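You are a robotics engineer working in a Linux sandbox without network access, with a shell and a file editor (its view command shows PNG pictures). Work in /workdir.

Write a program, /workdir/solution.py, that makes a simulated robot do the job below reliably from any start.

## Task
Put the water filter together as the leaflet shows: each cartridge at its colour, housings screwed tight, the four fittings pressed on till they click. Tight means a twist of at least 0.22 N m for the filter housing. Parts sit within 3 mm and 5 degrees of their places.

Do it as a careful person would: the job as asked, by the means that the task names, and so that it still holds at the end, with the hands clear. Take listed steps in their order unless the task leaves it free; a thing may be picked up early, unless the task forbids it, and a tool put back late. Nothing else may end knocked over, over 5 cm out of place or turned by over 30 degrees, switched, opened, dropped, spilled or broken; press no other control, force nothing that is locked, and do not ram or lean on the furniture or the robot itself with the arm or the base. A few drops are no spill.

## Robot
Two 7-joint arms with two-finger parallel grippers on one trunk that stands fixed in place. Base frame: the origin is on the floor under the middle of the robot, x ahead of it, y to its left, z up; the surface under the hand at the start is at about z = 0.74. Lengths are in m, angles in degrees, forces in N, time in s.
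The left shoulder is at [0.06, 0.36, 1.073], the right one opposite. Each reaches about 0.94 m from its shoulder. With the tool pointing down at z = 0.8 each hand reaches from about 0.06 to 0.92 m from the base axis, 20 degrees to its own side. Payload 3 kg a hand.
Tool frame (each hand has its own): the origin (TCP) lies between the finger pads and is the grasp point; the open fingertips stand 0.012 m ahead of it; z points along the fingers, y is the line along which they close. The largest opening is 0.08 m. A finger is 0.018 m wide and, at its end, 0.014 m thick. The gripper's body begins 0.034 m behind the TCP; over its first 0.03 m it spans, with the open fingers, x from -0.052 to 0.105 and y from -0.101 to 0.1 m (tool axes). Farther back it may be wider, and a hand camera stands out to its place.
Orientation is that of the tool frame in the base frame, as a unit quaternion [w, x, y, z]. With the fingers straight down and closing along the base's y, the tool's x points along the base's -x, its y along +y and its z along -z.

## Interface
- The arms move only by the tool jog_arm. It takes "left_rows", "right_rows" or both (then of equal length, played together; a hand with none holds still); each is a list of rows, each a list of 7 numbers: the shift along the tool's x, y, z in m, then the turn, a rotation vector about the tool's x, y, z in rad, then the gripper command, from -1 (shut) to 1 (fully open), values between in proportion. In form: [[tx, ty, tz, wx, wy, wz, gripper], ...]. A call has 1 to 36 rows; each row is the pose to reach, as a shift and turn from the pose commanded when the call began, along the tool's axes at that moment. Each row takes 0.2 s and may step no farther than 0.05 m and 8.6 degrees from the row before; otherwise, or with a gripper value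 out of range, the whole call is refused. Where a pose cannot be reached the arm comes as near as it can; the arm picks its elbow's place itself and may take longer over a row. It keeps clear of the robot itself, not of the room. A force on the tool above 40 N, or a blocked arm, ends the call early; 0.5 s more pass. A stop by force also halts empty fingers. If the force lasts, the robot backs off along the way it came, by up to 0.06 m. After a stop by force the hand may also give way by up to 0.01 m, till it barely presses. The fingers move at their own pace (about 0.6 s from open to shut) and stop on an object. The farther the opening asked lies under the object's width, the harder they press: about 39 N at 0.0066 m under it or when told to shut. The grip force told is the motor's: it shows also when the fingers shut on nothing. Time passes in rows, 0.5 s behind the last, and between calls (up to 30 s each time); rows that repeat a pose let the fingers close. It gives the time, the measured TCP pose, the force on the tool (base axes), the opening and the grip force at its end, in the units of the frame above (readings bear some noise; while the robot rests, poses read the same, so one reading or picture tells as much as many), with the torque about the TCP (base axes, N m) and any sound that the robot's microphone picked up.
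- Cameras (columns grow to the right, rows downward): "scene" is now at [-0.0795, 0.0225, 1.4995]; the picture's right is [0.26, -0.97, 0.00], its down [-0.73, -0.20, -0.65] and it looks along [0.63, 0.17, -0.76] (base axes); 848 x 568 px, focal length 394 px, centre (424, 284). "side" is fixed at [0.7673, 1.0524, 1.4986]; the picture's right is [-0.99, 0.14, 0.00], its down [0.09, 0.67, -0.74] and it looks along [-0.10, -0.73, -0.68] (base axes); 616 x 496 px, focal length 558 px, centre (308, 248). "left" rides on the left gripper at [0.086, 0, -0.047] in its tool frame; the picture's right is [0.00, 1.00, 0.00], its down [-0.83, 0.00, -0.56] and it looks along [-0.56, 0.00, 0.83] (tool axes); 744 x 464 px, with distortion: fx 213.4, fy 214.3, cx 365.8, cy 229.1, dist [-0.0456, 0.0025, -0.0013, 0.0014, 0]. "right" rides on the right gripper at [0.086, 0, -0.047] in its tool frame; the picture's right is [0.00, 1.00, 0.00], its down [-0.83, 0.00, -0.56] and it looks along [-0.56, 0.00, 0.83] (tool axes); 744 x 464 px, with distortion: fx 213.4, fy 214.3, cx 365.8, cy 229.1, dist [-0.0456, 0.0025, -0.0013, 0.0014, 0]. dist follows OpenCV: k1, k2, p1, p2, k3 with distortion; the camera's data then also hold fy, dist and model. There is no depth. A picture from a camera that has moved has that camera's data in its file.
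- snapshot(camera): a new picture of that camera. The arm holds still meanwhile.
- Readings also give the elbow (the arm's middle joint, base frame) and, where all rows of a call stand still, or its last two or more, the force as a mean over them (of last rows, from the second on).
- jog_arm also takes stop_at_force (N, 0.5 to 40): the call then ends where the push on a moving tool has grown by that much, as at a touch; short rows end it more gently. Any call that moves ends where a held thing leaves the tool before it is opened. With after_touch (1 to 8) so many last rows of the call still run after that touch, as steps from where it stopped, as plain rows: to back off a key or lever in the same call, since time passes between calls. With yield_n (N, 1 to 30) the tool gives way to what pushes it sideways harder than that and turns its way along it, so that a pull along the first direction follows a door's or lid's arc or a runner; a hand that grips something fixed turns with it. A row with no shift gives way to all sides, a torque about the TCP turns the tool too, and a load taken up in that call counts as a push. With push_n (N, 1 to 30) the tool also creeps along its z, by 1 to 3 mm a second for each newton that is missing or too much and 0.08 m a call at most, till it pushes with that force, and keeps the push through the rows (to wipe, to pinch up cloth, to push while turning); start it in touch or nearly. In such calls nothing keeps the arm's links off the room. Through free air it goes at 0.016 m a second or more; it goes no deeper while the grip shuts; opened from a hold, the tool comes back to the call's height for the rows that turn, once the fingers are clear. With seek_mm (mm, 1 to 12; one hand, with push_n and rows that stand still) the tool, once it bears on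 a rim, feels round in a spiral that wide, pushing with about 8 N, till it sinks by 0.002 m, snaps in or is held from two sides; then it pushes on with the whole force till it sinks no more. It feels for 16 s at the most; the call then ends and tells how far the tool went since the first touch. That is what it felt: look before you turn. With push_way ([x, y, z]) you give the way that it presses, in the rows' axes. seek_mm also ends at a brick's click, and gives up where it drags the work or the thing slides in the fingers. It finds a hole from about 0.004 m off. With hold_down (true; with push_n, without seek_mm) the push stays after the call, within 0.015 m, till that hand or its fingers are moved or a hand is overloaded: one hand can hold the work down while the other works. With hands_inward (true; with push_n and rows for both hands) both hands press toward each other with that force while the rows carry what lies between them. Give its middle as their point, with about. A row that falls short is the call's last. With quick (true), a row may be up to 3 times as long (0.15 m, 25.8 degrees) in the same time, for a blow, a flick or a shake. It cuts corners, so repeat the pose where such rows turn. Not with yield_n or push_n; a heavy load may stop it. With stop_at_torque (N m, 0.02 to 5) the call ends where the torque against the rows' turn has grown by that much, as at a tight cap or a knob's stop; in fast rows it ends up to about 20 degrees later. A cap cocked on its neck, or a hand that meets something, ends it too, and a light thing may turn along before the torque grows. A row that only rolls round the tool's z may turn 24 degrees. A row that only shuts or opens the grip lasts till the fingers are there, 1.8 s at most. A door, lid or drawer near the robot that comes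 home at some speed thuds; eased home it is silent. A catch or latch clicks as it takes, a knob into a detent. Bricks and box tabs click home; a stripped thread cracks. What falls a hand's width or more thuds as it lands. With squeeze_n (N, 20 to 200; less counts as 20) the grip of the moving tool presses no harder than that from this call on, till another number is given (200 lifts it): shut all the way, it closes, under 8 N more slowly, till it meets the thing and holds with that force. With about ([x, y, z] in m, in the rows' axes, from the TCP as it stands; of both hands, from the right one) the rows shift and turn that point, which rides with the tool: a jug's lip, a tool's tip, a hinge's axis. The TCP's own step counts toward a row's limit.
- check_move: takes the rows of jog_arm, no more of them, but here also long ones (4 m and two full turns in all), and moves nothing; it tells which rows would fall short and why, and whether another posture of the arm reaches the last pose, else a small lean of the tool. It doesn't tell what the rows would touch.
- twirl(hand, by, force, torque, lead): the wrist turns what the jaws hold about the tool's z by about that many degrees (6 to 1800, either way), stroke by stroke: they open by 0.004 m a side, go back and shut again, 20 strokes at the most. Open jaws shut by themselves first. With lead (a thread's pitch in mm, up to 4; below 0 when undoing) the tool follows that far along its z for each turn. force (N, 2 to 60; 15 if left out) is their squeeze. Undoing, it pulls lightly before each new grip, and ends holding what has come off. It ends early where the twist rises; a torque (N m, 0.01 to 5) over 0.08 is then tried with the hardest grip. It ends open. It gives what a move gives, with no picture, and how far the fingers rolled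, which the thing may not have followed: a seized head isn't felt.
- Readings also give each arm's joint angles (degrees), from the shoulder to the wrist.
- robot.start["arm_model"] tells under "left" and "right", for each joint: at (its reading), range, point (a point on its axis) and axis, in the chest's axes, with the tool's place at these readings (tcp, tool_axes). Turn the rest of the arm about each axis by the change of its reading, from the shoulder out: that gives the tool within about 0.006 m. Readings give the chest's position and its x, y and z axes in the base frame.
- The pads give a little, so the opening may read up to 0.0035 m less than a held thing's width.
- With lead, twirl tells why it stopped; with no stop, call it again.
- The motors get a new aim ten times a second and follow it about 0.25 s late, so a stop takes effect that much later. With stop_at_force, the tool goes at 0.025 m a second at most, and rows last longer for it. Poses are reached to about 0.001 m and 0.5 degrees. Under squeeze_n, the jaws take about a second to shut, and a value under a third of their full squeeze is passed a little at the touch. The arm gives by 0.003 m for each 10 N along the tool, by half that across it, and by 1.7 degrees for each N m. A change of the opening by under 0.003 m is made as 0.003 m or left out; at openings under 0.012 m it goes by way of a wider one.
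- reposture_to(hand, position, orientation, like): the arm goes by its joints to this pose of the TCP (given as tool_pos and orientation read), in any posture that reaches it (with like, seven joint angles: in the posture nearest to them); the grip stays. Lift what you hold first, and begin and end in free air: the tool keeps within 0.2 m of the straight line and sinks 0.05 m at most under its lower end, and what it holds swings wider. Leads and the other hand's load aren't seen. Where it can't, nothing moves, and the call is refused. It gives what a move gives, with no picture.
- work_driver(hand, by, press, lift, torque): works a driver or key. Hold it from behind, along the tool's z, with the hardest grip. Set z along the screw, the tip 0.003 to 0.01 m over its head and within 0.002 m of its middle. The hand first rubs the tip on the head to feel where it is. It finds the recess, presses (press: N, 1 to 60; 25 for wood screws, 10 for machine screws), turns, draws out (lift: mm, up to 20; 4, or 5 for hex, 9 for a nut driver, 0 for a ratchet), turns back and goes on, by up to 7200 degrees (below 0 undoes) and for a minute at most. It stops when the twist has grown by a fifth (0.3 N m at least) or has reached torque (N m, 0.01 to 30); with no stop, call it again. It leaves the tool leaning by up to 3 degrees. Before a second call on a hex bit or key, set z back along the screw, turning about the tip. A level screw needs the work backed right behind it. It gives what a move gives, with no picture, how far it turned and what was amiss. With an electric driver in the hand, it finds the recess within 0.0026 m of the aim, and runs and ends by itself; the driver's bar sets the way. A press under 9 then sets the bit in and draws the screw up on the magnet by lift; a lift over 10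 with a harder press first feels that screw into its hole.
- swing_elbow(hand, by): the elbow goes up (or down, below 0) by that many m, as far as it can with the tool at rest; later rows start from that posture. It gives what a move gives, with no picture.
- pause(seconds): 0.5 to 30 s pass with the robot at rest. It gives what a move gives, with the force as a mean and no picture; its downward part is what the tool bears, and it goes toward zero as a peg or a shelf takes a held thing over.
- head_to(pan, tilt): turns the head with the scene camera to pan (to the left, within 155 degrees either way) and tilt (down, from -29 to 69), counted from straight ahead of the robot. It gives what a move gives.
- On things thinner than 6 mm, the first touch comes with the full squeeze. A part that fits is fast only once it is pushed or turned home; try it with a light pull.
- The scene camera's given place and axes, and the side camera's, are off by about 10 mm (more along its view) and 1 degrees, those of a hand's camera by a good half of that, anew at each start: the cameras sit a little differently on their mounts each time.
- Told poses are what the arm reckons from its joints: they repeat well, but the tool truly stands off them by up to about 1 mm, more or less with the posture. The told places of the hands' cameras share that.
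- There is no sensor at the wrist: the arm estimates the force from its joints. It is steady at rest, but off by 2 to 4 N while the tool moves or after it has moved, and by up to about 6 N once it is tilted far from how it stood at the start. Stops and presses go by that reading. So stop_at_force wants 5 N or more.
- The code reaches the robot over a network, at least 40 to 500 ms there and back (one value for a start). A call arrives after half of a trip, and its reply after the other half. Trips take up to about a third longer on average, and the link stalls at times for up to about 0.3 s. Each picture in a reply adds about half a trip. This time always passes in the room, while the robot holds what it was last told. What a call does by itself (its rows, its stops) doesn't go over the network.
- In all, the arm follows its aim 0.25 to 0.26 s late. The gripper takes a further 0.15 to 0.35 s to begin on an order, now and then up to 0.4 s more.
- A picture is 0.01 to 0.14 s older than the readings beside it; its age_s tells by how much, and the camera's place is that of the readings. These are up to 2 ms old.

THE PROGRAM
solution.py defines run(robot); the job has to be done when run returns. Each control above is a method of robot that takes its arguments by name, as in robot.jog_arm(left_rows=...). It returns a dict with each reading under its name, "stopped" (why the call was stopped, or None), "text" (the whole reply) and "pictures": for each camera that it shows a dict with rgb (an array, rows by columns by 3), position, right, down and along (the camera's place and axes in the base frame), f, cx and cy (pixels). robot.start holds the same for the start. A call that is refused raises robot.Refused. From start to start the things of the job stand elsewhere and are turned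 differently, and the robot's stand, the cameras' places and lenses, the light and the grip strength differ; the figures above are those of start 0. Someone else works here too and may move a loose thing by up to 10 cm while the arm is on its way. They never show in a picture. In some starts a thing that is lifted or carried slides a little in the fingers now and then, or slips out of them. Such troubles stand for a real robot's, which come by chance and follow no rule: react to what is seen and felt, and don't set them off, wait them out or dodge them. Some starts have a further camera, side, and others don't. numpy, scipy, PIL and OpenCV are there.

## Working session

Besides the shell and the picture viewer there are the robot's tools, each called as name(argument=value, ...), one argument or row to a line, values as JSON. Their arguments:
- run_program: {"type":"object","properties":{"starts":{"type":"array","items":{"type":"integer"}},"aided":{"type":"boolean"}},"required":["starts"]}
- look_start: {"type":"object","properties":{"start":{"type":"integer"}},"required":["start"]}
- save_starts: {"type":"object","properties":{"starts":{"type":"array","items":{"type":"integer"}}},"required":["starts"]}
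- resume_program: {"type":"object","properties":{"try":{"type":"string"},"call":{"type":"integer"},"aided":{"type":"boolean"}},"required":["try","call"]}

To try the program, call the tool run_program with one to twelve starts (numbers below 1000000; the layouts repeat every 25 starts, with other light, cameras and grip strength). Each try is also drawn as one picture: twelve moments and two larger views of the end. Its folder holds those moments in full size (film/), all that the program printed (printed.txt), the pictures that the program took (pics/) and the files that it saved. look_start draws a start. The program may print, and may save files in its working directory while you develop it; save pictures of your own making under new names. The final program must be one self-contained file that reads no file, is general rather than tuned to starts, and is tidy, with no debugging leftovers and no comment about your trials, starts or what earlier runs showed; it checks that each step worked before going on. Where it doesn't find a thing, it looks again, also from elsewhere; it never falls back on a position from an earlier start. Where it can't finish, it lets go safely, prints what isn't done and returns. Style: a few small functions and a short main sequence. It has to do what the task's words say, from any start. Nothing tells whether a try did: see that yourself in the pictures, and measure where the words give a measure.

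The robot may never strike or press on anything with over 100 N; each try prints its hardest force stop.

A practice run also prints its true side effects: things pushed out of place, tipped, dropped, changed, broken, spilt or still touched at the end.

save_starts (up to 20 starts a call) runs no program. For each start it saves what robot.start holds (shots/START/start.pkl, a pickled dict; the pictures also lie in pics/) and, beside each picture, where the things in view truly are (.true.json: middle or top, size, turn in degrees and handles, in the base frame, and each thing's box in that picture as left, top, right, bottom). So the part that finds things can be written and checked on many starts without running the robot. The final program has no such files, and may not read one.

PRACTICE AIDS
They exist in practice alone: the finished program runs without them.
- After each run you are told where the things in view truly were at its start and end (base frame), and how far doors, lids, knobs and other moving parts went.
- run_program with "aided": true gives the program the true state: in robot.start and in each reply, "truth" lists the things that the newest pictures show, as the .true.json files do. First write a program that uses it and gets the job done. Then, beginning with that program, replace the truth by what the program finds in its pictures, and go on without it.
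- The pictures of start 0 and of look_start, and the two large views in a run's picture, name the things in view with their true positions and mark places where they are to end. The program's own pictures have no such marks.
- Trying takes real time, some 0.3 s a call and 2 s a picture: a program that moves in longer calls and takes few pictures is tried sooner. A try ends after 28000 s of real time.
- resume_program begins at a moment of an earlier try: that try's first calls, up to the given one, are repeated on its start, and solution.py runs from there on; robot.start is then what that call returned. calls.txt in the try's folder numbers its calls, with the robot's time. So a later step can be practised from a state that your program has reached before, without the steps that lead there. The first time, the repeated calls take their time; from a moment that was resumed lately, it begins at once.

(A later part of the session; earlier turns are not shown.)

```bash
cd /workdir; cat src/b_vision.py src/b2_parts.py
```

```text
# ---------------------------------------------------------------- seeing

# Hues as log(R/G), log(G/B) after white balance, and the share of that which a washed-out paint still has.
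HUES = {"yellow": (0.15, 1.13, 1), "green": (-0.8, 0.57, 0.85), "orange": (0.68, 1.1, 0.85), "red": (1.4, 0.08, 0.8),
        "rubber": (1.05, 0.3, 1), "blue": (-0.68, -0.68, 0.7)}
PAINTS = list(HUES) + ["black", "white", "dark", "steel"]
STEEL = PAINTS.index("steel")


def paint_maps(rgb):
    """How likely each pixel is to have each paint."""
    def hues(image):
        return -np.diff(np.log(image + 0.04), axis=-1)

    sample = rgb[::4, ::4].reshape(-1, 3)
    sample = sample[np.linalg.norm(hues(sample / 255) - 0.05, axis=-1) < 0.2]
    white = np.median(sample[sample[:, 1] >= np.percentile(sample[:, 1], 75)], 0)
    hue, light = hues(rgb / white), (rgb / white).max(-1)
    maps = {"steel": np.exp(-(hue ** 2).sum(-1) / 0.2)}
    for name, (*centre, palest) in HUES.items():
        centre = np.float32(centre)
        deeper = np.maximum(hue @ centre / (centre @ centre), palest)
        maps[name] = np.exp(-((hue / deeper[..., None] - centre) ** 2).sum(-1) / 0.2)
    maps["black"] = np.clip((0.5 - light) / 0.25, 0, 1) * maps["steel"]
    maps["dark"] = np.clip(1.5 - 2 * light / (cv2.dilate(light, np.ones((15, 15))) + 0.01), 0, 1)
    maps["white"] = np.clip((light - 0.25) / 0.35, 0, 1) * maps["steel"] ** 2
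    return np.stack([maps[name] for name in PAINTS]).astype(np.float32)


def streak_map(rgb):
    """The way that the brightness changes at each pixel, as a complex number of twice its angle."""
    down, right = np.gradient(np.log(rgb + 10), axis=(0, 1))
    slope = right + 1j * down
    return (slope ** 2).sum(-1) / ((np.abs(slope) ** 2).sum(-1) + 0.006)


class View:
    """A picture of the hand camera. `mount` is how far the camera stands off its told place."""

    def __init__(self, picture, arm, mount):
        self.rgb, self.mount = picture["rgb"].astype(np.float32), mount
        self.told = np.array(picture["position"])
        self.told_axes = Rotation.from_matrix(np.c_[picture["right"], picture["down"], picture["along"]]).as_matrix()
        self.focal, self.centre = np.array([picture["f"], picture["fy"]]), np.array([picture["cx"], picture["cy"]])
        self.lens = picture["dist"]
        smooth = cv2.GaussianBlur(self.rgb, (0, 0), 0.7)
        self.paints, self.streaks = paint_maps(smooth), streak_map(smooth)
        self.free = np.pad(np.ones(np.array(smooth.shape[:2]) - 4, np.float32), 2)
        self.fingers = np.split(arm.position + finger_points(arm.width) @ arm.axes.T, 2)
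        self.free = self.without([arm.position + BODY[BODY[:, 0] < 0.025] @ arm.axes.T]).free

    def without(self, clouds):
        """The same picture, less what these clouds of points cover."""
        view = copy.copy(self)
        view.free = self.free.copy()
        for points in clouds:
            if ((points - self.eye) @ self.told_axes[:, 2]).min() > 0:
                cv2.fillConvexPoly(view.free, cv2.convexHull(self.pixels(points).astype(np.int32)), 0)
        return view

    @property
    def eye(self):
        return self.told + self.told_axes @ self.mount[:3]

    def pixels(self, points):
        seen = (points - self.eye) @ (self.told_axes @ turned(self.mount[3:]))
        x, y = np.moveaxis(seen[..., :2] / np.maximum(seen[..., 2:], 1e-3), -1, 0)
        k1, k2, p1, p2, k3 = self.lens
        r2 = np.minimum(x * x + y * y, 5)
        gain = 1 + r2 * (k1 + r2 * (k2 + r2 * k3))
        return np.stack([x * gain + 2 * p1 * x * y + p2 * (r2 + 2 * x * x),
                         y * gain + 2 * p2 * x * y + p1 * (r2 + 2 * y * y)], -1) * self.focal + self.centre

    def index(self, pixels):
        return tuple(np.clip(np.rint(pixels[..., k]), 0, self.free.shape[1 - k] - 1).astype(int) for k in (1, 0))

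    def shows(self, paint, points, blot=1):
        """How likely it is that these points have a paint, anywhere in a blot of so many pixels."""
        pixels = self.index(self.pixels(points))
        return cv2.dilate(self.paints[PAINTS.index(paint)], np.ones((blot, blot)))[pixels] * self.free[pixels]

    def normals(self, edges):
        """The middle of each edge in the picture, and the way to its inside."""
        ends = self.pixels(edges)
        return ends.mean(-2), unit(ends[..., 1, :] - ends[..., 0, :])[..., ::-1] * [1, -1]

    def contrast(self, edges, paints, depth):
        """For each edge, how much more its inside has its paint than its outside; and whether it is in view."""
        middle, inward = self.normals(edges)
        reach = np.maximum(depth * self.focal[0] / np.linalg.norm(edges[..., 0, :] - self.eye, axis=-1), 1.5)
        inside, outside = (self.index(middle + sign * inward * reach[..., None]) for sign in (1, -1))
        contrast = self.paints[(paints, *inside)] - self.paints[(paints, *outside)]
        if (paints == STEEL).any():  # it mirrors its surroundings, so its streaks tell more than its colour
            contrast = 0.4 * contrast + 0.6 * (self.streaks[self.index(middle)] * (inward @ [1, -1j]) ** 2).real
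        seen = self.free[inside] * self.free[outside]
        return seen * contrast, seen

    def trace(self, edges, paints, window):
        """Finds each edge within so many pixels, to a fraction of a pixel."""
        middle, inward = self.normals(edges)
        steps = np.arange(-window - 2, window + 2.1, 0.5)
        line = (middle[:, None] + inward[:, None] * steps[:, None]).astype(np.float32)
        colours = cv2.remap(self.rgb, line[..., 0], line[..., 1], cv2.INTER_CUBIC)
        slope = gaussian_filter1d(np.linalg.norm(colours[:, 5:-3] - colours[:, 3:-5], axis=-1), 1, axis=1)
        paint, free = self.paints[(paints[:, None], *self.index(line))], self.free[self.index(line)]
        gain = (paint[:, 8:] - paint[:, :-8] + 0.3 * (paints[:, None] == STEEL)) * free[:, 8:] * free[:, :-8]
        each = np.arange(len(line))
        best = np.clip((slope * (gain > 0.2)).argmax(1), 1, slope.shape[1] - 2)
        before, peak, after = (slope[each, best + k] for k in (-1, 0, 1))
        shift = steps[best + 4] + 0.25 * (before - after) / np.minimum(before - 2 * peak + after, -1e-6)
        found = (gain[each, best] > 0.2) & (peak > 4) & (peak >= before) & (peak >= after)
        return middle + inward * shift[:, None], inward * found[:, None]


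class Shape:
    """Cylinders (paint, one end, other end, radius) and flat marks (paint, line anticlockwise round it)."""

    def __init__(self, cylinders, marks=()):
        self.cylinders = cylinders
        paints, starts, ends, radii = zip(*cylinders)
        self.paints = np.array([PAINTS.index(paint) if paint else -1 for paint in paints])
        self.starts, self.radii, spans = np.array(starts, float), np.array(radii), np.subtract(ends, starts)
        self.ways, self.lengths = unit(spans), np.linalg.norm(spans, axis=1)
        rims, cores = [], []
        for start, span, way, radius in zip(self.starts, spans, self.ways, radii):
            across, count = unit(np.cross(way, [0.3, 1, 0.1])), int(np.clip(radius / 0.0005, 8, 40))
            spokes = turned(np.arange(count)[:, None] * way * 2 * np.pi / count) @ across
            rims += [np.c_[end + radius * spokes, np.cross(way, spokes)] for end in (start, start + span)]
            count = int(np.clip(span @ way / 0.003, 1, 20))
            cores += [[*(start + span * (k + 0.5) / count), *way, radius] for k in range(count)]
        self.rims, self.cores = np.vstack(rims), np.array(cores)
        self.marks = [(edge, PAINTS.index(paint)) for paint, line in marks for edge in zip(line, line[1:])]

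    def paint_at(self, eye, points):
        """The paint that the ray from the eye through each point meets first."""
        rays, offsets = (points - eye)[:, None], eye - self.starts
        climb, level = (rays * self.ways).sum(-1) + 1e-12, (offsets * self.ways).sum(-1)
        rays, offsets = rays - climb[..., None] * self.ways, offsets - level[:, None] * self.ways
        a, b = (rays ** 2).sum(-1) + 1e-12, (rays * offsets).sum(-1)
        root = np.sqrt(np.maximum(b * b - a * ((offsets ** 2).sum(-1) - self.radii ** 2), 0))
        caps = np.array([-level / climb, (self.lengths - level) / climb])
        enter, leave = np.maximum((-b - root) / a, caps.min(0)), np.minimum((root - b) / a, caps.max(0))
        enter[enter >= leave] = np.inf
        return np.where(np.isfinite(enter).any(1), self.paints[enter.argmin(1)], -1)

    def outline(self, eye):
        """Seen from a point of its own frame: short edges that run anticlockwise round a paint, and that paint."""
        core, way, radius = self.cores[:, :3], self.cores[:, 3:6], self.cores[:, 6:]
        side = np.cross(core - eye, way)
        sine = np.minimum(radius / (np.linalg.norm(side, axis=1, keepdims=True) + 1e-9), 1)
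        near, wide = core + radius * sine * np.cross(unit(side), way), radius * unit(side) * np.sqrt(1 - sine ** 2)
        points, ways = np.hsplit(np.vstack([self.rims, np.c_[near + wide, way], np.c_[near - wide, way]]), 2)
        inward = np.cross(ways, unit(points - eye))
        left, right = (self.paint_at(eye, points + sign * 0.0002 * unit(inward)) for sign in (1, -1))
        keep = np.tile((left != right) & (np.linalg.norm(inward, axis=1) > 0.2), 2) & (np.r_[left, right] >= 0)
        edges = points[:, None] + ways[:, None] * [[-0.0005], [0.0005]]
        edges, paints = zip(*zip(np.r_[edges, edges[:, ::-1]][keep], np.r_[left, right][keep]), *self.marks)
        return np.array(edges), np.array(paints)


def place_axes(place):
    """A place is [x, y, z, yaw, tilt x, tilt y]: the thing is turned about its own axis, then tipped."""
    return turned(np.radians(place[..., [4, 5, 3]] * [1, 1, 0])) @ turned(UP * np.radians(place[..., 3:4]))


def placed(points, place):
    """From a thing's frame to the robot's."""
    return place[:3] + points @ place_axes(place).T


def tilt_of(place):
    return np.hypot(*place[4:])


def upright(place):
    return tilt_of(place) < 15


def support(views, shape, places, depth=0.0012, every=1, least_seen=0.6):
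    """How well the pictures bear out a thing at each of these places, from 0 to about 0.8."""
    places = np.atleast_2d(places)
    axes, sums = place_axes(places), np.zeros((2, len(places)))
    for view in views:
        eyes = np.einsum("ni,nij->nj", view.eye - places[:, :3], axes)
        sides = np.rint(unit(eyes) * 4) @ [1, 10, 100]
        for side in np.unique(sides):
            same = np.flatnonzero(sides == side)
            edges, paints = shape.outline(eyes[same].mean(0))
            for some in np.array_split(same, len(same) // 2000 + 1):
                moved = places[some, None, None, :3] + edges[::every] @ axes[some, None].swapaxes(-1, -2)
                sums[:, some] += np.mean(view.contrast(moved, paints[::every], depth), -1)
    return sums[0] / np.maximum(sums[1], least_seen)


def refine(views, shape, place, freedom, windows=(5, 3, 2, 1.5), mount_spread=np.zeros(6)):
    """Fits a place to the edges in the pictures; with mount_spread, the camera's mount as well.

    `freedom` is how far off each number of the place may be, or rows of changes that are as likely.
    """
    mount = views[0].mount
    values = np.r_[place, mount]
    steps = block_diag(np.diag(freedom) if np.ndim(freedom) == 1 else freedom, np.diag(mount_spread))
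    steps = steps[steps.any(1)]
    offset = np.r_[np.zeros(6), mount] @ np.linalg.pinv(steps)

    def misses(values):
        mount[:] = values[6:]
        return np.concatenate([((view.pixels(placed(own, values[:6])).mean(1) - found) * inward).sum(1)
                               for view, own, (found, inward) in traced])

    for window in windows:
        traced = []
        for view in views:
            own, paints = shape.outline((view.eye - values[:3]) @ place_axes(values))
            traced.append((view, own, view.trace(placed(own, values[:6]), paints, window)))
        miss, change = misses(values), np.zeros(len(steps))
        slopes = np.array([(misses(values + 0.01 * step) - miss) / 0.01 for step in steps])
        for scale in np.linspace(window, max(0.4, window / 4), 6):
            weighted = slopes / (1 + ((miss + change @ slopes) / scale) ** 2)
            change = -np.linalg.solve(weighted @ slopes.T + np.eye(len(steps)), weighted @ miss + offset)
        values, offset = values + change @ steps, offset + change
        mount[:] = values[6:]
    return values[:6]


def grid(middle, reach, step):
    steps = np.arange(-reach, reach + 1e-6, step)
    return middle[:2] + np.stack(np.meshgrid(steps, steps), -1).reshape(-1, 2)


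def search(views, kind, spots, postures):
    """Tries a thing in these postures at these spots; yields the best places."""
    spots, places = np.pad(spots, ((0, 0), (0, 4))), [np.zeros((0, 6))]
    for view in views:
        close, found = spots[np.linalg.norm(spots[:, :2] - view.eye[:2], axis=1) < 0.5], []
        for posture, axes in zip(postures, place_axes(postures)):
            near = close + posture
            for paint, point in kind.marks:
                near = near[view.shows(paint, near[:, :3] + axes @ point, 3) > 0.3]
            found.append(near[::len(near) * len(postures) // 400000 + 1])
        found = np.vstack(found)
        if len(found):
            places.append(found[np.argsort(-support([view], kind.shape, found, kind.grain, 7))[:600]])
    places = np.unique(np.vstack(places), axis=0)
    scores = support(views, kind.shape, places, kind.grain, 2, 0.8) if len(places) else []
    while len(places) and scores.max() > 0.08:
        best = places[scores.argmax()]
        yield best
        apart = np.linalg.norm(places[:, :2] - best[:2], axis=1) > 0.016
        places, scores = places[apart], scores[apart]



# ---------------------------------------------------------------- the parts

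def stack(*layers, at=(0, 0)):
    return [(paint, [*at, low], [*at, high], radius) for paint, low, high, radius in layers]


def pipe(paint, line, radius):
    return [(paint, start, end, radius) for start, end in zip(line, line[1:])]


def circle(x, y, z, radius, span=180):
    return [x, y, z] + radius * heading(np.linspace(-span, span, 21 if span == 180 else 13))


def rectangle(paint, x, y, z, half_x, half_y):
    corners = [x, y, z] + np.array([[1, 1, 0], [-1, 1, 0], [-1, -1, 0], [1, -1, 0]]) * [half_x, half_y, 0]
    return [(paint, np.linspace(a, b, int(np.clip(np.linalg.norm(b - a) / 0.004, 5, 14)))[1:-1])
            for a, b in zip(corners, np.roll(corners, -1, 0))]


def grips(pitches, turns, point, width, roll=0, cost=0):
    """Ways to take a part: azimuth from its x axis, pitch, the TCP in its frame, its width there, roll, cost."""
    return [(turn, pitch, *point, width, roll, cost) for turn in turns for pitch in pitches]


def side_grips(slopes, turns, heights, width, shy=0.008, offset=0):
    """Ways to take a lying part, shy of its axis so that the fingertips clear the table or, at need, a board."""
    ways, steep = [], np.array([70, 90, 110])
    for turn, height, (extra, cost) in itertools.product(turns, heights, [(0, 3), (0.004, 6)]):
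        point = [offset, 0, height] - (shy + extra) * heading(turn)
        ways += grips([*slopes, *steep], [turn], point, width, cost=cost) + grips(-steep, [turn + 180], point, width, cost=cost)
    return ways


def end_grips(turns, point, width):
    """Ways to take a lying part with the jaws closing along its axis."""
    return [way for turn in turns for roll in (90, -90)
            for way in grips([90], [turn], point - 0.008 * heading(turn), width, roll, 6)]


@dataclass(eq=False)
class Kind:
    name: str
    shape: Shape
    marks: list  # (paint, point) that a search starts from
    least: float  # support that counts as seen
    rest: float  # height of its frame over the table as it is laid out
    posts: list  # (x, radius, top) of upright cylinders that cover it
    grips: list = None
    side_grips: list = ()
    play: float = 0.014  # how much wider than the part the jaws open to take it
    entry: float = 0.014  # how far above its seat it begins to engage
    keyed: bool = False  # whether its yaw matters
    grain: float = 0.002  # the step of a search
    stemmed: bool = False  # whether it stands in a holder
    lean: float = 0  # how far it then tips towards its x
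    glints: list = ()  # marks that show while it is in the hand
    slides: tuple = (0.002, 0.0007, 0.006, 8, 0)  # usual shift (ahead, sideways, up), pitch and roll in the jaws

    @property
    def all_grips(self):
        return np.array([*self.grips, *self.side_grips])

    def play_at(self, place):
        return self.play if upright(place) else min(self.play, 0.016)

    def shape_at(self, place):
        hidden = self.stemmed and upright(place)
        return Shape(stack((None, 0, 0.0138, 0.0105)) + self.shape.cylinders[1:]) if hidden else self.shape

    def standing(self, point, yaws=(0,)):
        return np.array([[*point[:3], yaw, *self.lean * heading(yaw + 90)[:2]] for yaw in yaws])

    def spun(self, place, turn):
        """The place after a turn about its own axis or, if it leans in a holder, about the upright."""
        if self.lean and upright(place):
            return self.standing(place, [place[3] + turn])[0]
        return place + [0, 0, 0, turn, 0, 0]

    def resting(self, levels, tilts, step=6):
        """Its places when tipped by these angles, with its middle over the origin and its lowest point at a level."""
        places = [np.r_[0, 0, 0, way + turn, tilt * heading(way + 90)[:2]] for tilt in tilts
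                  for way in (range(0, 360, step) if tilt or self.keyed else [0])
                  for turn in ((90, -90) if tilt and self.keyed else [0])]
        return np.array([place - [*cloud.mean(0)[:2], cloud[:, 2].min() - level, 0, 0, 0]
                         for place, cloud in zip(places, map(self.cloud, places)) for level in levels])

    def cloud(self, place):
        return placed(self.shape.rims[::2, :3], place)


# The base's frame: origin on its top at the middle collar, x to the inlet end, y to the labels.
COLLARS = {"green": -0.088, "yellow": 0.088, "black": 0.0}
DRAIN, INLET, TAP, OUTLET = (0.158, 0.0237), (0.158, -0.0223), (-0.162, 0.0238), (-0.162, -0.022)
CORNERS = np.array([[x, y, 0] for x in (-0.174, 0.166) for y in (-0.034, 0.034)])
LEANS = range(-50, 56, 5)
SINKS = (0, 0, 0.006, 0, 0)  # of a small fitting in the jaws, pictures tell the height alone
SLOPES, FLANKS = range(35, 51, 5), (60, 90, 120, -60, -90, -120)
BEND = 0.0132 * heading(np.linspace(180, 90, 4))[:, [0, 2, 1]]
ARCH = np.vstack([[0, 0, 0.036], [0.0132, 0, 0.0876] + BEND, [0.0246, 0, 0.0876] + BEND[::-1] * [-1, 1, 1],
                  [0.0378, 0, 0.0803]])

BASE = Kind("base", Shape(
    stack(("red", 0, 0.0127, 0.0101), (None, 0, 0.0128, 0.0049), at=DRAIN)
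    + stack(("blue", 0, 0.0127, 0.0101), (None, 0, 0.0128, 0.0049), at=INLET),
    [("orange", circle(*TAP, 0, 0.0107)), ("black", circle(*OUTLET, 0.0128, 0.005)),
     *rectangle("white", -0.004, 0.0004, -0.0015, 0.184, 0.0477),
     *[side for paint, x in COLLARS.items() for side in rectangle(paint, x, 0.0378, 0, 0.0239, 0.0049)]]),
    [(paint, [x, 0.0378, 0]) for paint, x in COLLARS.items()], 0.17, 0.034,
    [(x, 0.05, 0) for x in np.linspace(-0.14, 0.132, 9)], keyed=True, grain=0.003)
SEAL = Kind("seal", Shape(pipe("rubber", 0.0262 * heading(np.linspace(0, 360, 31)), 0.0023)),
            [("rubber", [0.0262, 0, 0]), ("rubber", [-0.013, 0.0227, 0])], 0.25, 0.0183, [(0, 0.0285, 0.0023)],
            grips([0], [0], (0, 0.0253, 0.0113), 0.0046)
            + [way for lean in (-45, -30, -15, 15, 30, 45) for side in (0.0253, -0.0253)
               for way in grips([lean], [0], 0.008 * heading(90 + lean)[[0, 2, 1]] + [0, side, 0], 0.0046)],
            play=0.0085, entry=0.0148, slides=(0.002, 0.0007, 0.0012, 8, 8))
CARTRIDGES = {paint: Kind(
    paint + " cartridge", Shape(stack(("white", 0.0008, 0.008, 0.019), (paint, 0.008, 0.082, 0.0185),
                                      ("white", 0.082, 0.0892, 0.019), ("black", 0.0007, 0.0893, 0.0042))),
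    [(paint, [0, 0, 0.016]), (paint, [0, 0, 0.028])], 0.22, 0, [(0, 0.019, 0.09)],
    grips(range(-20, 21, 5), [0], (0, 0, 0.074), 0.0376) + grips(range(25, 51, 5), [0], (0, 0, 0.08), 0.0376)
    + grips([50], [0], (-0.005, 0, 0.083), 0.0376),
    side_grips([], [0], [0.025, 0.045, 0.065], 0.0376, 0.007), play=0.016, entry=0.016) for paint in COLLARS}
HOUSING = Kind("housing", Shape(stack(("blue", 0.0013, 0.0132, 0.0285), (None, 0.0132, 0.0882, 0.0271),
                                      ("blue", 0.0882, 0.0906, 0.0274), ("blue", 0.0906, 0.1071, 0.0169))),
               [("blue", [0, y, 0.103]) for y in (-0.008, 0.008)], 0.15, 0, [(0, 0.0285, 0.096), (0, 0.018, 0.108)],
               grips([0], [0], (0, 0, 0.079), 0.0543) + grips(range(10, 51, 5), [0], (0, 0, 0.083), 0.0543),
               side_grips([], [0], [0.03, 0.05, 0.07], 0.0543, 0.004), play=0.02, entry=0.087, grain=0.0025)
STOPPER = Kind("stopper", Shape(stack(("red", 0.0008, 0.014, 0.0047), ("red", 0.014, 0.0264, 0.0086))),
               [("red", [0, 0, 0.02])], 0.3, 0.0085, [(0, 0.0086, 0.027)],
               grips(LEANS, [0], (0, 0, 0.0305), 0.0165),
               side_grips(SLOPES, [0], [0.026], 0.0165) + end_grips([0], 0.0135 * UP, 0.027), stemmed=True, slides=SINKS)
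ELBOW = Kind("elbow", Shape(stack(("blue", 0.0005, 0.014, 0.0047), ("blue", 0.014, 0.0332, 0.009),
                                  ("blue", 0.0332, 0.036, 0.0061)) + pipe("blue", [[0, 0, 0.026], [0.0195, 0, 0.026]], 0.0064)),
             [("blue", [0, 0, 0.026]), ("blue", [0.015, 0, 0.026])], 0.17, 0.008, [(0, 0.009, 0.036), (0.013, 0.007, 0.033)],
             grips(LEANS, [90, -90], (0.0055, 0, 0.031), 0.0281) + grips(LEANS, [0, 180], (0.002, 0, 0.031), 0.0175),
             side_grips(SLOPES, [90, -90], [0.03], 0.0281, offset=0.0055) + end_grips(FLANKS, 0.018 * UP, 0.036),
             keyed=True, stemmed=True, slides=SINKS)
KNOB = Kind("knob", Shape(stack(("orange", 0.0003, 0.0177, 0.0123), ("orange", 0.0177, 0.0188, 0.011))),
            [("orange", [0, 0, 0.012])], 0.3, 0.0085, [(0, 0.0123, 0.019)],
            grips(range(-30, 31, 5), [0], (0, 0, 0.018), 0.024),
            side_grips(SLOPES, [0], [0.017], 0.024, 0.005) + end_grips([0], 0.0095 * UP, 0.019), slides=SINKS)
SPOUT = Kind("spout", Shape(stack(("steel", 0.001, 0.0143, 0.0045), ("steel", 0.0143, 0.035, 0.009)) + pipe("steel", ARCH, 0.0051)),
             [("steel", point) for point in ARCH[[0, 1, 4, 8]]], 0.14, 0.008,
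             [(x, 0.0075, 0.108) for x in (0, 0.013, 0.026, 0.039)],
             grips(LEANS, [0, 180], (0.014, 0, 0.098), 0.0101),
             side_grips(SLOPES, [90, -90], [0.05, 0.066], 0.0101) + side_grips([], [90, -90], [0.025], 0.0175)
             + end_grips(FLANKS, np.array([0.0189, 0, 0.1008]), 0.0105),
             play=0.036, keyed=True, stemmed=True, lean=5,
             glints=[("white", circle(0, 0, 0.0336, 0.009, 40)), ("white", circle(0, 0, 0.036, 0.0068, -40))])
FITTINGS = {KNOB: -0.0775, STOPPER: -0.0275, ELBOW: 0.0275, SPOUT: 0.0875}  # where they stand along their board
BOARD = Kind("board", Shape([hole for x in (-0.0275, 0.0275) for hole in stack(("dark", 0.0139, 0.014, 0.005), at=(x, 0))]),
             [("dark", [x, 0, 0.014]) for x in (-0.0275, 0.0275)], 0.5, 0.008, [], keyed=True)

# The leaflet's steps: each part with its seat [x, y, z, yaw] in the base's frame.
LEAFLET = [[(SEAL, [x, 0, 0.002, 0]) for x in COLLARS.values()],
           [(CARTRIDGES[paint], [x, 0, 0, 0]) for paint, x in COLLARS.items()],
           [(HOUSING, [x, 0, 0.004, 0]) for x in COLLARS.values()],
           [(STOPPER, [*DRAIN, 0, 0])], [(ELBOW, [*INLET, 0, 90])], [(KNOB, [*TAP, 0, 0])], [(SPOUT, [*OUTLET, 0, 90])]]
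```

```bash
cd /workdir; cat src/c_plan.py
```

```text
# ---------------------------------------------------------------- what is known

TABLE = 0.74
PEDESTAL = 0.016  # the height of the discs that the seals are laid out on


@dataclass(eq=False)
class Part:
    kind: Kind
    place: np.ndarray = None  # where it was last seen or left
    home: np.ndarray = None  # where it was laid out
    seat: list = None
    lost: bool = False
    touched: bool = False
    fitted: bool = False  # it sits in its seat
    done: bool = False


@dataclass
class Load:
    """The part in the hand, with its origin and axes in the tool's frame and the width of the grip."""
    part: Part
    origin: np.ndarray
    axes: np.ndarray
    width: float

    def place(self, arm):
        axes = arm.axes @ self.axes
        tilt = Rotation.align_vectors([axes[:, 2]], [UP])[0]
        yaw = bearing(tilt.inv().apply(axes[:, 0]))
        return np.array([*arm.position + arm.axes @ self.origin, yaw, *tilt.as_rotvec(degrees=True)[:2]])

    def pose_for(self, place):
        pose = pose_of(place[:3], place_axes(place) @ self.axes.T)
        return pose - [*tool_axes(pose) @ self.origin, 0, 0]


class Job:
    """The arm, its camera and the scene.

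    `bench` is the base's first place, which tells where the leaflets and the table's edge are.
    `clarity` is the support that the base has in this camera's pictures.
    `mishaps` lists poses that have been of no use for the part in hand, each with what another try costs.
    """

    def __init__(self, robot):
        self.robot, self.arm, self.mount = robot, Arm(robot, "left"), np.zeros(6)
        self.parts, self.table = [Part(kind) for kind, _ in sum(LEAFLET, [])], TABLE
        self.base = self.bench = self.load = None
        self.board, self.mishaps, self.clarity = Part(BOARD), [], 0

    def look(self):
        return View(self.robot.snapshot(camera="left")["pictures"]["left"], self.arm, self.mount)

    def over_base(self, pose):
        return np.array([*placed(np.array(pose[:3]), self.base), self.base[3] + pose[3], pose[4]])

    def seat(self, part):
        return np.array([*self.over_base([*part.seat, 0]), 0])

    def free_seats(self, part):
        taken = [other.seat for other in self.parts if other is not part]
        return [seat for kind, seat in sum(LEAFLET, []) if kind is part.kind and seat not in taken]

    def target(self, part):
        """Where the hand lets a part go: a seal is laid on top of its collar."""
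        return self.seat(part) + [0, 0, SEAL.entry * (part.kind is SEAL), 0, 0, 0]

    def holder(self, kind):
        return placed(np.array([FITTINGS[kind], 0, 0]), self.board.place)

    def socket(self, part):
        """Where a fitting can stand between two grips: the spout loose in its port, others in the stopper's holder."""
        return placed(np.r_[OUTLET, 0.002], self.base) if part.kind is SPOUT else self.holder(STOPPER)

    def loose(self, but=None):
        return [part for part in self.parts
                if part is not but and part.place is not None and not (part.fitted or part.lost)]

    def posts(self, but):
        """Upright cylinders (x, y, radius, top) round the base, the boards and all parts but one."""
        posts = posts_of(BASE, self.base) + [(x, y, 0.018, z) for x, y, z in placed(CORNERS, self.base)]
        for x, y in {(x, y) for _, (x, y, _, _) in sum(LEAFLET, [])} - {but and tuple(but.seat[:2])}:
            posts.append((*placed(np.array([x, y, 0]), self.base)[:2], 0.0105 if y else 0.027, self.base[2] + 0.015))
        for part in self.parts:
            if part.kind.rest and part.home is not None:
                posts.append((*part.home[:2], 0.042, self.table + 0.008))
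                posts += [(*part.home[:2], 0.0285, self.table + PEDESTAL)] * (part.touched and part.kind is SEAL)
                posts += [(*part.home[:2], 0.0105, self.table + 0.022)] * part.kind.stemmed
            if part.fitted:
                posts += posts_of(part.kind, self.seat(part))
        return posts + [post for part in self.loose(but) for post in posts_of(part.kind, part.place)]


def posts_of(kind, place):
    lean = abs(np.sin(np.radians(tilt_of(place))))
    return [(x, y, radius, z + radius * lean) for offset, radius, top in kind.posts for x, y, z in
            placed(np.linspace([offset, 0, top], [offset, 0, 0], 1 + int(lean * top / 0.008)), place)]


# ---------------------------------------------------------------- planning

AZIMUTHS = np.arange(-180, 180, 10)
RELEASE = 0.005  # how much the jaws open to let a part go
PINCH = 0.008  # how far ahead of the TCP a part turns between the pads
LINK = 0.053  # radius of the wrist's links
UPPER_ARM, FOREARM = 0.3266, 0.3928


def hand_at(poses, points):
    return poses[:, None, :3] + points @ tool_axes(poses).swapaxes(1, 2)


def links_at(arm, poses):
    """Points in the last links of the arm: first the wrist, last the forearm, which bulges to one side."""
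    along, tcp = tool_axes(poses)[:, :, 2], poses[:, :3]
    flange = tcp - 0.207 * along
    side = unit(np.cross(arm.shoulder - flange, along))
    wrist = flange + 0.088 * np.cross(along, side)
    forearm = wrist + 0.11 * unit(arm.shoulder - wrist)
    return np.stack([wrist, flange, tcp - 0.14 * along, wrist + 0.085 * side, forearm, forearm + 0.075 * side], 1)


def wrist_bends(arm, poses, wrists):
    """The sine of how far the hand bends down from the forearm; the wrist hardly bends the other way."""
    line = wrists - arm.shoulder
    span = np.linalg.norm(line, axis=1, keepdims=True)
    slope = np.arccos(np.minimum((span ** 2 + FOREARM ** 2 - UPPER_ARM ** 2) / (2 * span * FOREARM), 1))
    under = unit(np.cross(line, np.cross(line, UP))) * np.cos(slope) - unit(line) * np.sin(slope)
    return (tool_axes(poses)[:, :, 2] * under).sum(1)


def clearance(job, points, posts):
    """Least distance of each set of points from the table and from upright cylinders."""
    least = (points[..., 2] - job.table).min(-1)
    for x, y, radius, top in posts:
        out, over = np.hypot(points[..., 0] - x, points[..., 1] - y) - radius, points[..., 2] - top
        distance = np.where((out > 0) & (over > 0), np.hypot(out, over), np.maximum(out, over))
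        least = np.minimum(least, distance.min(-1))
    return least


def leaflet_costs(job, poses):
    """Keeps the hand off the leaflets behind the base: one stands upright, the one at the inlet end leans back."""
    points = np.concatenate([poses[:, None, :3], hand_at(poses, BODY[::3]), links_at(job.arm, poses)], 1)
    x, y, z = np.moveaxis((points - job.bench[:3]) @ place_axes(job.bench), -1, 0)
    room = np.maximum(y + 0.1 - 0.06 * np.abs(x) + 0.7 * z * (x > 0.05), z - 0.235)
    room[:, -6:] -= LINK
    return np.maximum(np.minimum(room[:, 0] - 0.042, 0.02) - room.min(1), 0) ** 2 * 1e4


def pose_costs(job, poses, part, width):
    """How awkward each pose is with this part: little room, little reach to spare, much lean."""
    shoulder, links = job.arm.shoulder, links_at(job.arm, poses)
    posts = [post for post in job.posts(part) if np.linalg.norm(post[:2] - poses[0, :2]) < 0.35]
    room = np.minimum.reduce([clearance(job, hand_at(poses, BODY), posts), clearance(job, links, posts) - LINK,
                              2.5 * clearance(job, hand_at(poses, finger_points(width)), posts) + 0.004])
    spare = UPPER_ARM + FOREARM - np.linalg.norm(links[:, 0] - shoulder, axis=1)
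    bend, lean = wrist_bends(job.arm, poses, links[:, 0]), np.abs(poses[:, 4])
    roll = np.abs(wrapped(poses[:, 3] - bearing(poses[:, :3] - shoulder) + 45))
    costs = (np.maximum(0.025 - room, 0) ** 2 * 2e4 + np.maximum(0.02 - spare, 0) * 100 + np.maximum(0.2 - bend, 0) * 100
             + leaflet_costs(job, poses) + lean / 25 + roll / 200 + np.maximum(roll - 120, 0) / 10)
    for pose, cost in job.mishaps:
        costs[(np.abs(wrapped(poses - pose)) < [0.007, 0.007, 0.007, 15, 12]).all(1)] += cost
    return np.where((room > 0.002) & (spare > 0.001) & (bend > -0.15) & (roll + lean / 2 < 160), costs, np.inf)


def in_hand(grip):
    """The origin and the axes that a part has in the tool's frame with a grip."""
    axes = (tool_axes(np.r_[0, 0, 0, grip[:2]]) @ turned(UP * np.radians(grip[6]))).T
    return -axes @ grip[2:5], axes


def grasp_poses(places, grip):
    """The poses for a grip on a part at these places, and by how much the level jaws miss its slant."""
    axes, hand = place_axes(places), in_hand(grip)[1].T
    poses = pose_of(places[..., :3] + axes @ (grip[2:5] + PINCH * hand[:, 2]), axes @ hand)
    poses[..., :3] -= PINCH * tool_axes(poses)[..., 2]
    return poses, np.abs(axes[..., 2, :] @ hand[:, 1])


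def grip_costs(job, part, place, play=None, swings=(0,)):
    """The cost of each grip on a part at a place, and by how much the part counts as turned for it."""
    kind, play, ways = part.kind, play or part.kind.play_at(place), part.kind.all_grips
    turns = np.array(swings) if kind.keyed else AZIMUTHS + bearing(place[4:]) - place[3]
    places = np.array([kind.spun(place, turn) if turn else place for turn in turns])
    poses, slants = map(np.array, zip(*(grasp_poses(places, grip) for grip in ways)))
    costs = np.where((slants < 0.35) & (np.abs(poses[..., 4]) < 60), 100 * slants ** 2 + ways[:, 7:], np.inf)
    for width in set(ways[np.isfinite(costs).any(1), 5]):
        fair = np.isfinite(costs) & (ways[:, 5:6] == width)
        costs[fair] += pose_costs(job, poses[fair], part, width + play)
    costs += kind.keyed * np.abs(turns) / 10
    costs += (kind is SEAL) * 1500 * (poses[..., 2].max(1, keepdims=True) - poses[..., 2])  # a tipped ring is freest on top
    return costs.min(1), turns[costs.argmin(1)]


def spare_places(job, part):
    """Where a part can be set down to be gripped anew: in a socket, or where a seal or a housing was."""
    kind, lying, posts = part.kind, tilt_of(part.place) > 45, job.posts(part)
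    places = [np.r_[job.socket(part), yaw, 0, 0] for yaw in (AZIMUTHS if kind.keyed else [0]) if kind.stemmed]
    for other in job.parts:
        if other.touched and other.kind in (SEAL, HOUSING):
            level = job.table + PEDESTAL * (other.kind is SEAL)
            for posture in kind.resting([level], [0] * (not kind.stemmed) + [90] * bool(lying), 30):
                place = posture + [*other.home[:2], 0, 0, 0, 0]
                if clearance(job, kind.cloud(place) * [1, 1, 0] + UP * (level + 0.004), posts) > 0.003:
                    places.append(place)
    return places


def both_ends(part):
    """The place of a lying cylinder, and the one with its ends changed over."""
    place = part.place
    return place, np.r_[placed(part.kind.posts[0][2] * UP, place), 0, place[4:] * (1 - 180 / tilt_of(place))]


@dataclass
class Plan:
    grip: np.ndarray
    pick_turn: float
    spot: np.ndarray  # where the part goes; None for its seat
    put_turn: float

    def pick(self, part):
        return grasp_poses(part.kind.spun(part.place, self.pick_turn), self.grip)[0]

    def put(self, job, part):
        place = job.target(part) if self.spot is None else self.spot
        if self.spot is not None and part.kind.stemmed and upright(place):
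            place = np.r_[job.socket(part), place[3:]]
        return place + [0, 0, 0, self.put_turn, 0, 0]


def plan(job, part):
    """Chooses the grip, and where the part goes with it: to its seat, or to a place on the way there."""
    kind = part.kind
    if kind in CARTRIDGES.values() and not upright(part.place):  # its ends are alike
        part.place = min(both_ends(part), key=lambda end: grip_costs(job, part, end)[0][:len(kind.grips)].min())
    swings = range(-20, 21, 5) if kind is SPOUT and upright(part.place) else [0]  # the jaws turn it as they shut
    pick, pick_turns = grip_costs(job, part, part.place, swings=swings)
    if kind is SEAL and tilt_of(part.place) < 10 and np.isfinite(pick[0]):
        pick[1:] = np.inf
    puts, spots = [grip_costs(job, part, job.target(part), RELEASE)], [None]
    if kind is SPOUT:
        puts[0][0][len(kind.grips):] = np.inf  # it is pressed on by its top
    if (pick + puts[0][0]).min() > 14 and kind is not SEAL:
        spots += spare_places(job, part)
        puts += [grip_costs(job, part, spot) for spot in spots[1:]]
    put, put_turns = np.swapaxes(puts, 0, 1)
    onward = np.r_[0, np.full(len(spots) - 1, np.inf)]
    for _ in range(2):
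        onward = np.minimum(onward, 6 + (put + (put + onward[:, None]).min(0)).min(1))
    costs = pick + put + onward[:, None]
    spot, grip = np.unravel_index(costs.argmin(), costs.shape)
    if np.isinf(costs.min()):
        raise NoRoom("the hand finds no room")
    return Plan(kind.all_grips[grip], pick_turns[grip], spots[spot], put_turns[spot, grip])


def shift_cost(job, part, shift):
    """How awkward it is to shift a lying part: things in its way, little room or reach there, the table's edge."""
    posts, cloud = job.posts(part), part.kind.cloud(part.place)
    moved, middle = (cloud + np.outer([0.5, 1], shift)[:, None]).reshape(-1, 1, 3), cloud.mean(0) + shift
    return (min(grip_costs(job, part, part.place + [*shift, 0, 0, 0])[0].min(), 30)
            - 3000 * np.minimum(clearance(job, moved + 0.002 * UP, posts), 0).mean()
            - 500 * clearance(job, moved * [1, 1, 0] + (job.table + 0.03) * UP, posts).mean()
            + 400 * max(np.linalg.norm((middle - job.arm.shoulder)[:2]) - 0.7, 0)
            + 400 * max((middle - job.bench[:3]) @ heading(job.bench[3] + 90) - 0.15, 0))


def plan_nudge(job, part):
    """The first and last pose of the shut fingertips, which push a lying part from behind or draw it by its top."""
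    cloud, strokes = part.kind.cloud(part.place), []
    crest, floor = cloud[cloud[:, 2] > cloud[:, 2].max() - 0.002].mean(0), cloud[:, 2].min()
    hands = np.array([[0, 0, 0, azimuth, pitch] for azimuth in AZIMUTHS for pitch in LEANS[::2]], float)
    hands[:, :3] -= 0.012 * tool_axes(hands)[:, :, 2]
    for way in heading(AZIMUTHS[::3]):
        behind = np.r_[(crest - way * (((crest - cloud) @ way).max() + 0.016))[:2], floor + 0.006]
        cost, shift = shift_cost(job, part, 0.035 * way), np.r_[0.042 * way, 0, 0]
        on_top = 30 if floor > job.table + 0.004 else 4  # a board would come along
        for tip, extra in ((behind, 0), (crest - 0.005 * way - 0.002 * UP, on_top)):
            poses = hands + [*tip, 0, 0]
            costs = sum(pose_costs(job, ends, part, 0) for ends in (poses, poses + shift)) / 2 + np.abs(poses[:, 4]) / 8
            strokes.append((cost + extra + costs.min(), poses[costs.argmin()], shift))
    cost, pose, shift = min(strokes, key=lambda stroke: stroke[0])
    if np.isinf(cost):
        raise Trouble("the fingertips find no room")
    return pose, pose + shift


def safe_heights(job, way):
    """The least height of each pose: a load is carried low, an empty hand goes over everything."""
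    load, points = job.load, np.vstack([BODY[::2], finger_points(job.arm.width)])
    if not load:
        return way[:, 2] + job.table + 0.17 - hand_at(way, points)[..., 2].min(1)
    points = hand_at(way, np.vstack([points, load.origin + load.part.kind.cloud(np.zeros(6)) @ load.axes.T]))
    girth = np.r_[np.zeros(points.shape[1]), [LINK] * 6]
    x, y, z = np.moveaxis(np.concatenate([points, links_at(job.arm, way)], 1), -1, 0)
    ground = np.full(z.shape, job.table + 0.004)
    for post_x, post_y, radius, top in job.posts(load.part):
        ground[(np.hypot(x - post_x, y - post_y) < radius + girth + 0.012) & (ground < top)] = top
    gap = 0.02 if load.part.kind.rest else 0.04  # a tall part may slide far down in the jaws
    return way[:, 2] + (ground + gap + girth - z).max(1)


def course(job, *corners):
    """Poses through these corners that pass over all that stands on the way, and the cost of going there."""
    start, goal, steps = corners[0], corners[-1], np.abs(np.diff(corners, axis=0))
    marks = np.cumsum([0, *np.hypot(*steps.T[:2]) + 0.002 * steps[:, 3:].sum(1) + 1e-6])
    length = marks[-1]
    shares = np.linspace(0, 1, int(length / 0.01) + 2)
    way = np.transpose([np.interp(shares * length, marks, column) for column in np.transpose(corners)])
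    heights = safe_heights(job, way)
    heights[[0, -1]] = np.maximum(heights[[0, -1]], [start[2], goal[2]])
    way[:, 2] = (heights - 2 * length * np.abs(shares - shares[:, None])).max(1)
    if job.bench is None:
        return way, 0
    edge = np.maximum((way[:, :3] - job.bench[:3]) @ heading(job.bench[3] + 90) - 0.09, 0) * bool(job.load)
    return way, length * np.mean((way[:, 2] - job.table) ** 2 + 3 * edge ** 2 + 0.0015 * leaflet_costs(job, way))


def detours(job, start, goal):
    """Bends that a course may take: none, one aside, or two along the front of the base, far from the table's edge."""
    def bend(point):
        before, after = np.linalg.norm((point - start[:3])[:2]), np.linalg.norm((goal[:3] - point)[:2])
        return np.r_[point, (after * start + before * goal)[3:] / (before + after)]

    yield []
    if job.bench is not None:
        yield from ([bend(start[:3] + 0.1 * heading(job.bench[3] + turn))] for turn in range(0, 181, 30))
    if job.load:
        ends = np.clip((np.array([start[:3], goal[:3]]) - job.base[:3]) @ heading(job.base[3]), -0.24, 0.24)
        for y in (0.072, 0.085, 0.1, 0.115):
            lane = [bend(placed(np.array([x, y, 0]), job.base)) for x in ends]
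            yield lane
            yield [np.r_[pose[:3], wrapped(job.base[3] - 90), pose[4]] for pose in lane]


def travel(job, goal):
    """Goes to a pose, round or over whatever stands on the way."""
    arm = job.arm
    if not job.load and np.abs(arm.joints[:5:2]).max() > 110:
        arm.untwist()
    start, goal = arm.pose, arm.unwound(goal)
    pace = dict(speed=0.1, spin=30, roughly=True) if job.load else dict(roughly=True)
    if np.abs(goal - start) @ [1, 1, 0, 0.002, 0.002] > 0.02:
        way, _ = min((course(job, start, *bends, goal) for bends in detours(job, start, goal)), key=lambda pair: pair[1])
        if way[0, 2] > start[2] + 0.002:
            arm.go(way[0], **pace)
        arm.go(*way, **pace)
    if np.abs(goal - arm.pose).max() > 0.0005:
        arm.go(goal, **pace)
```

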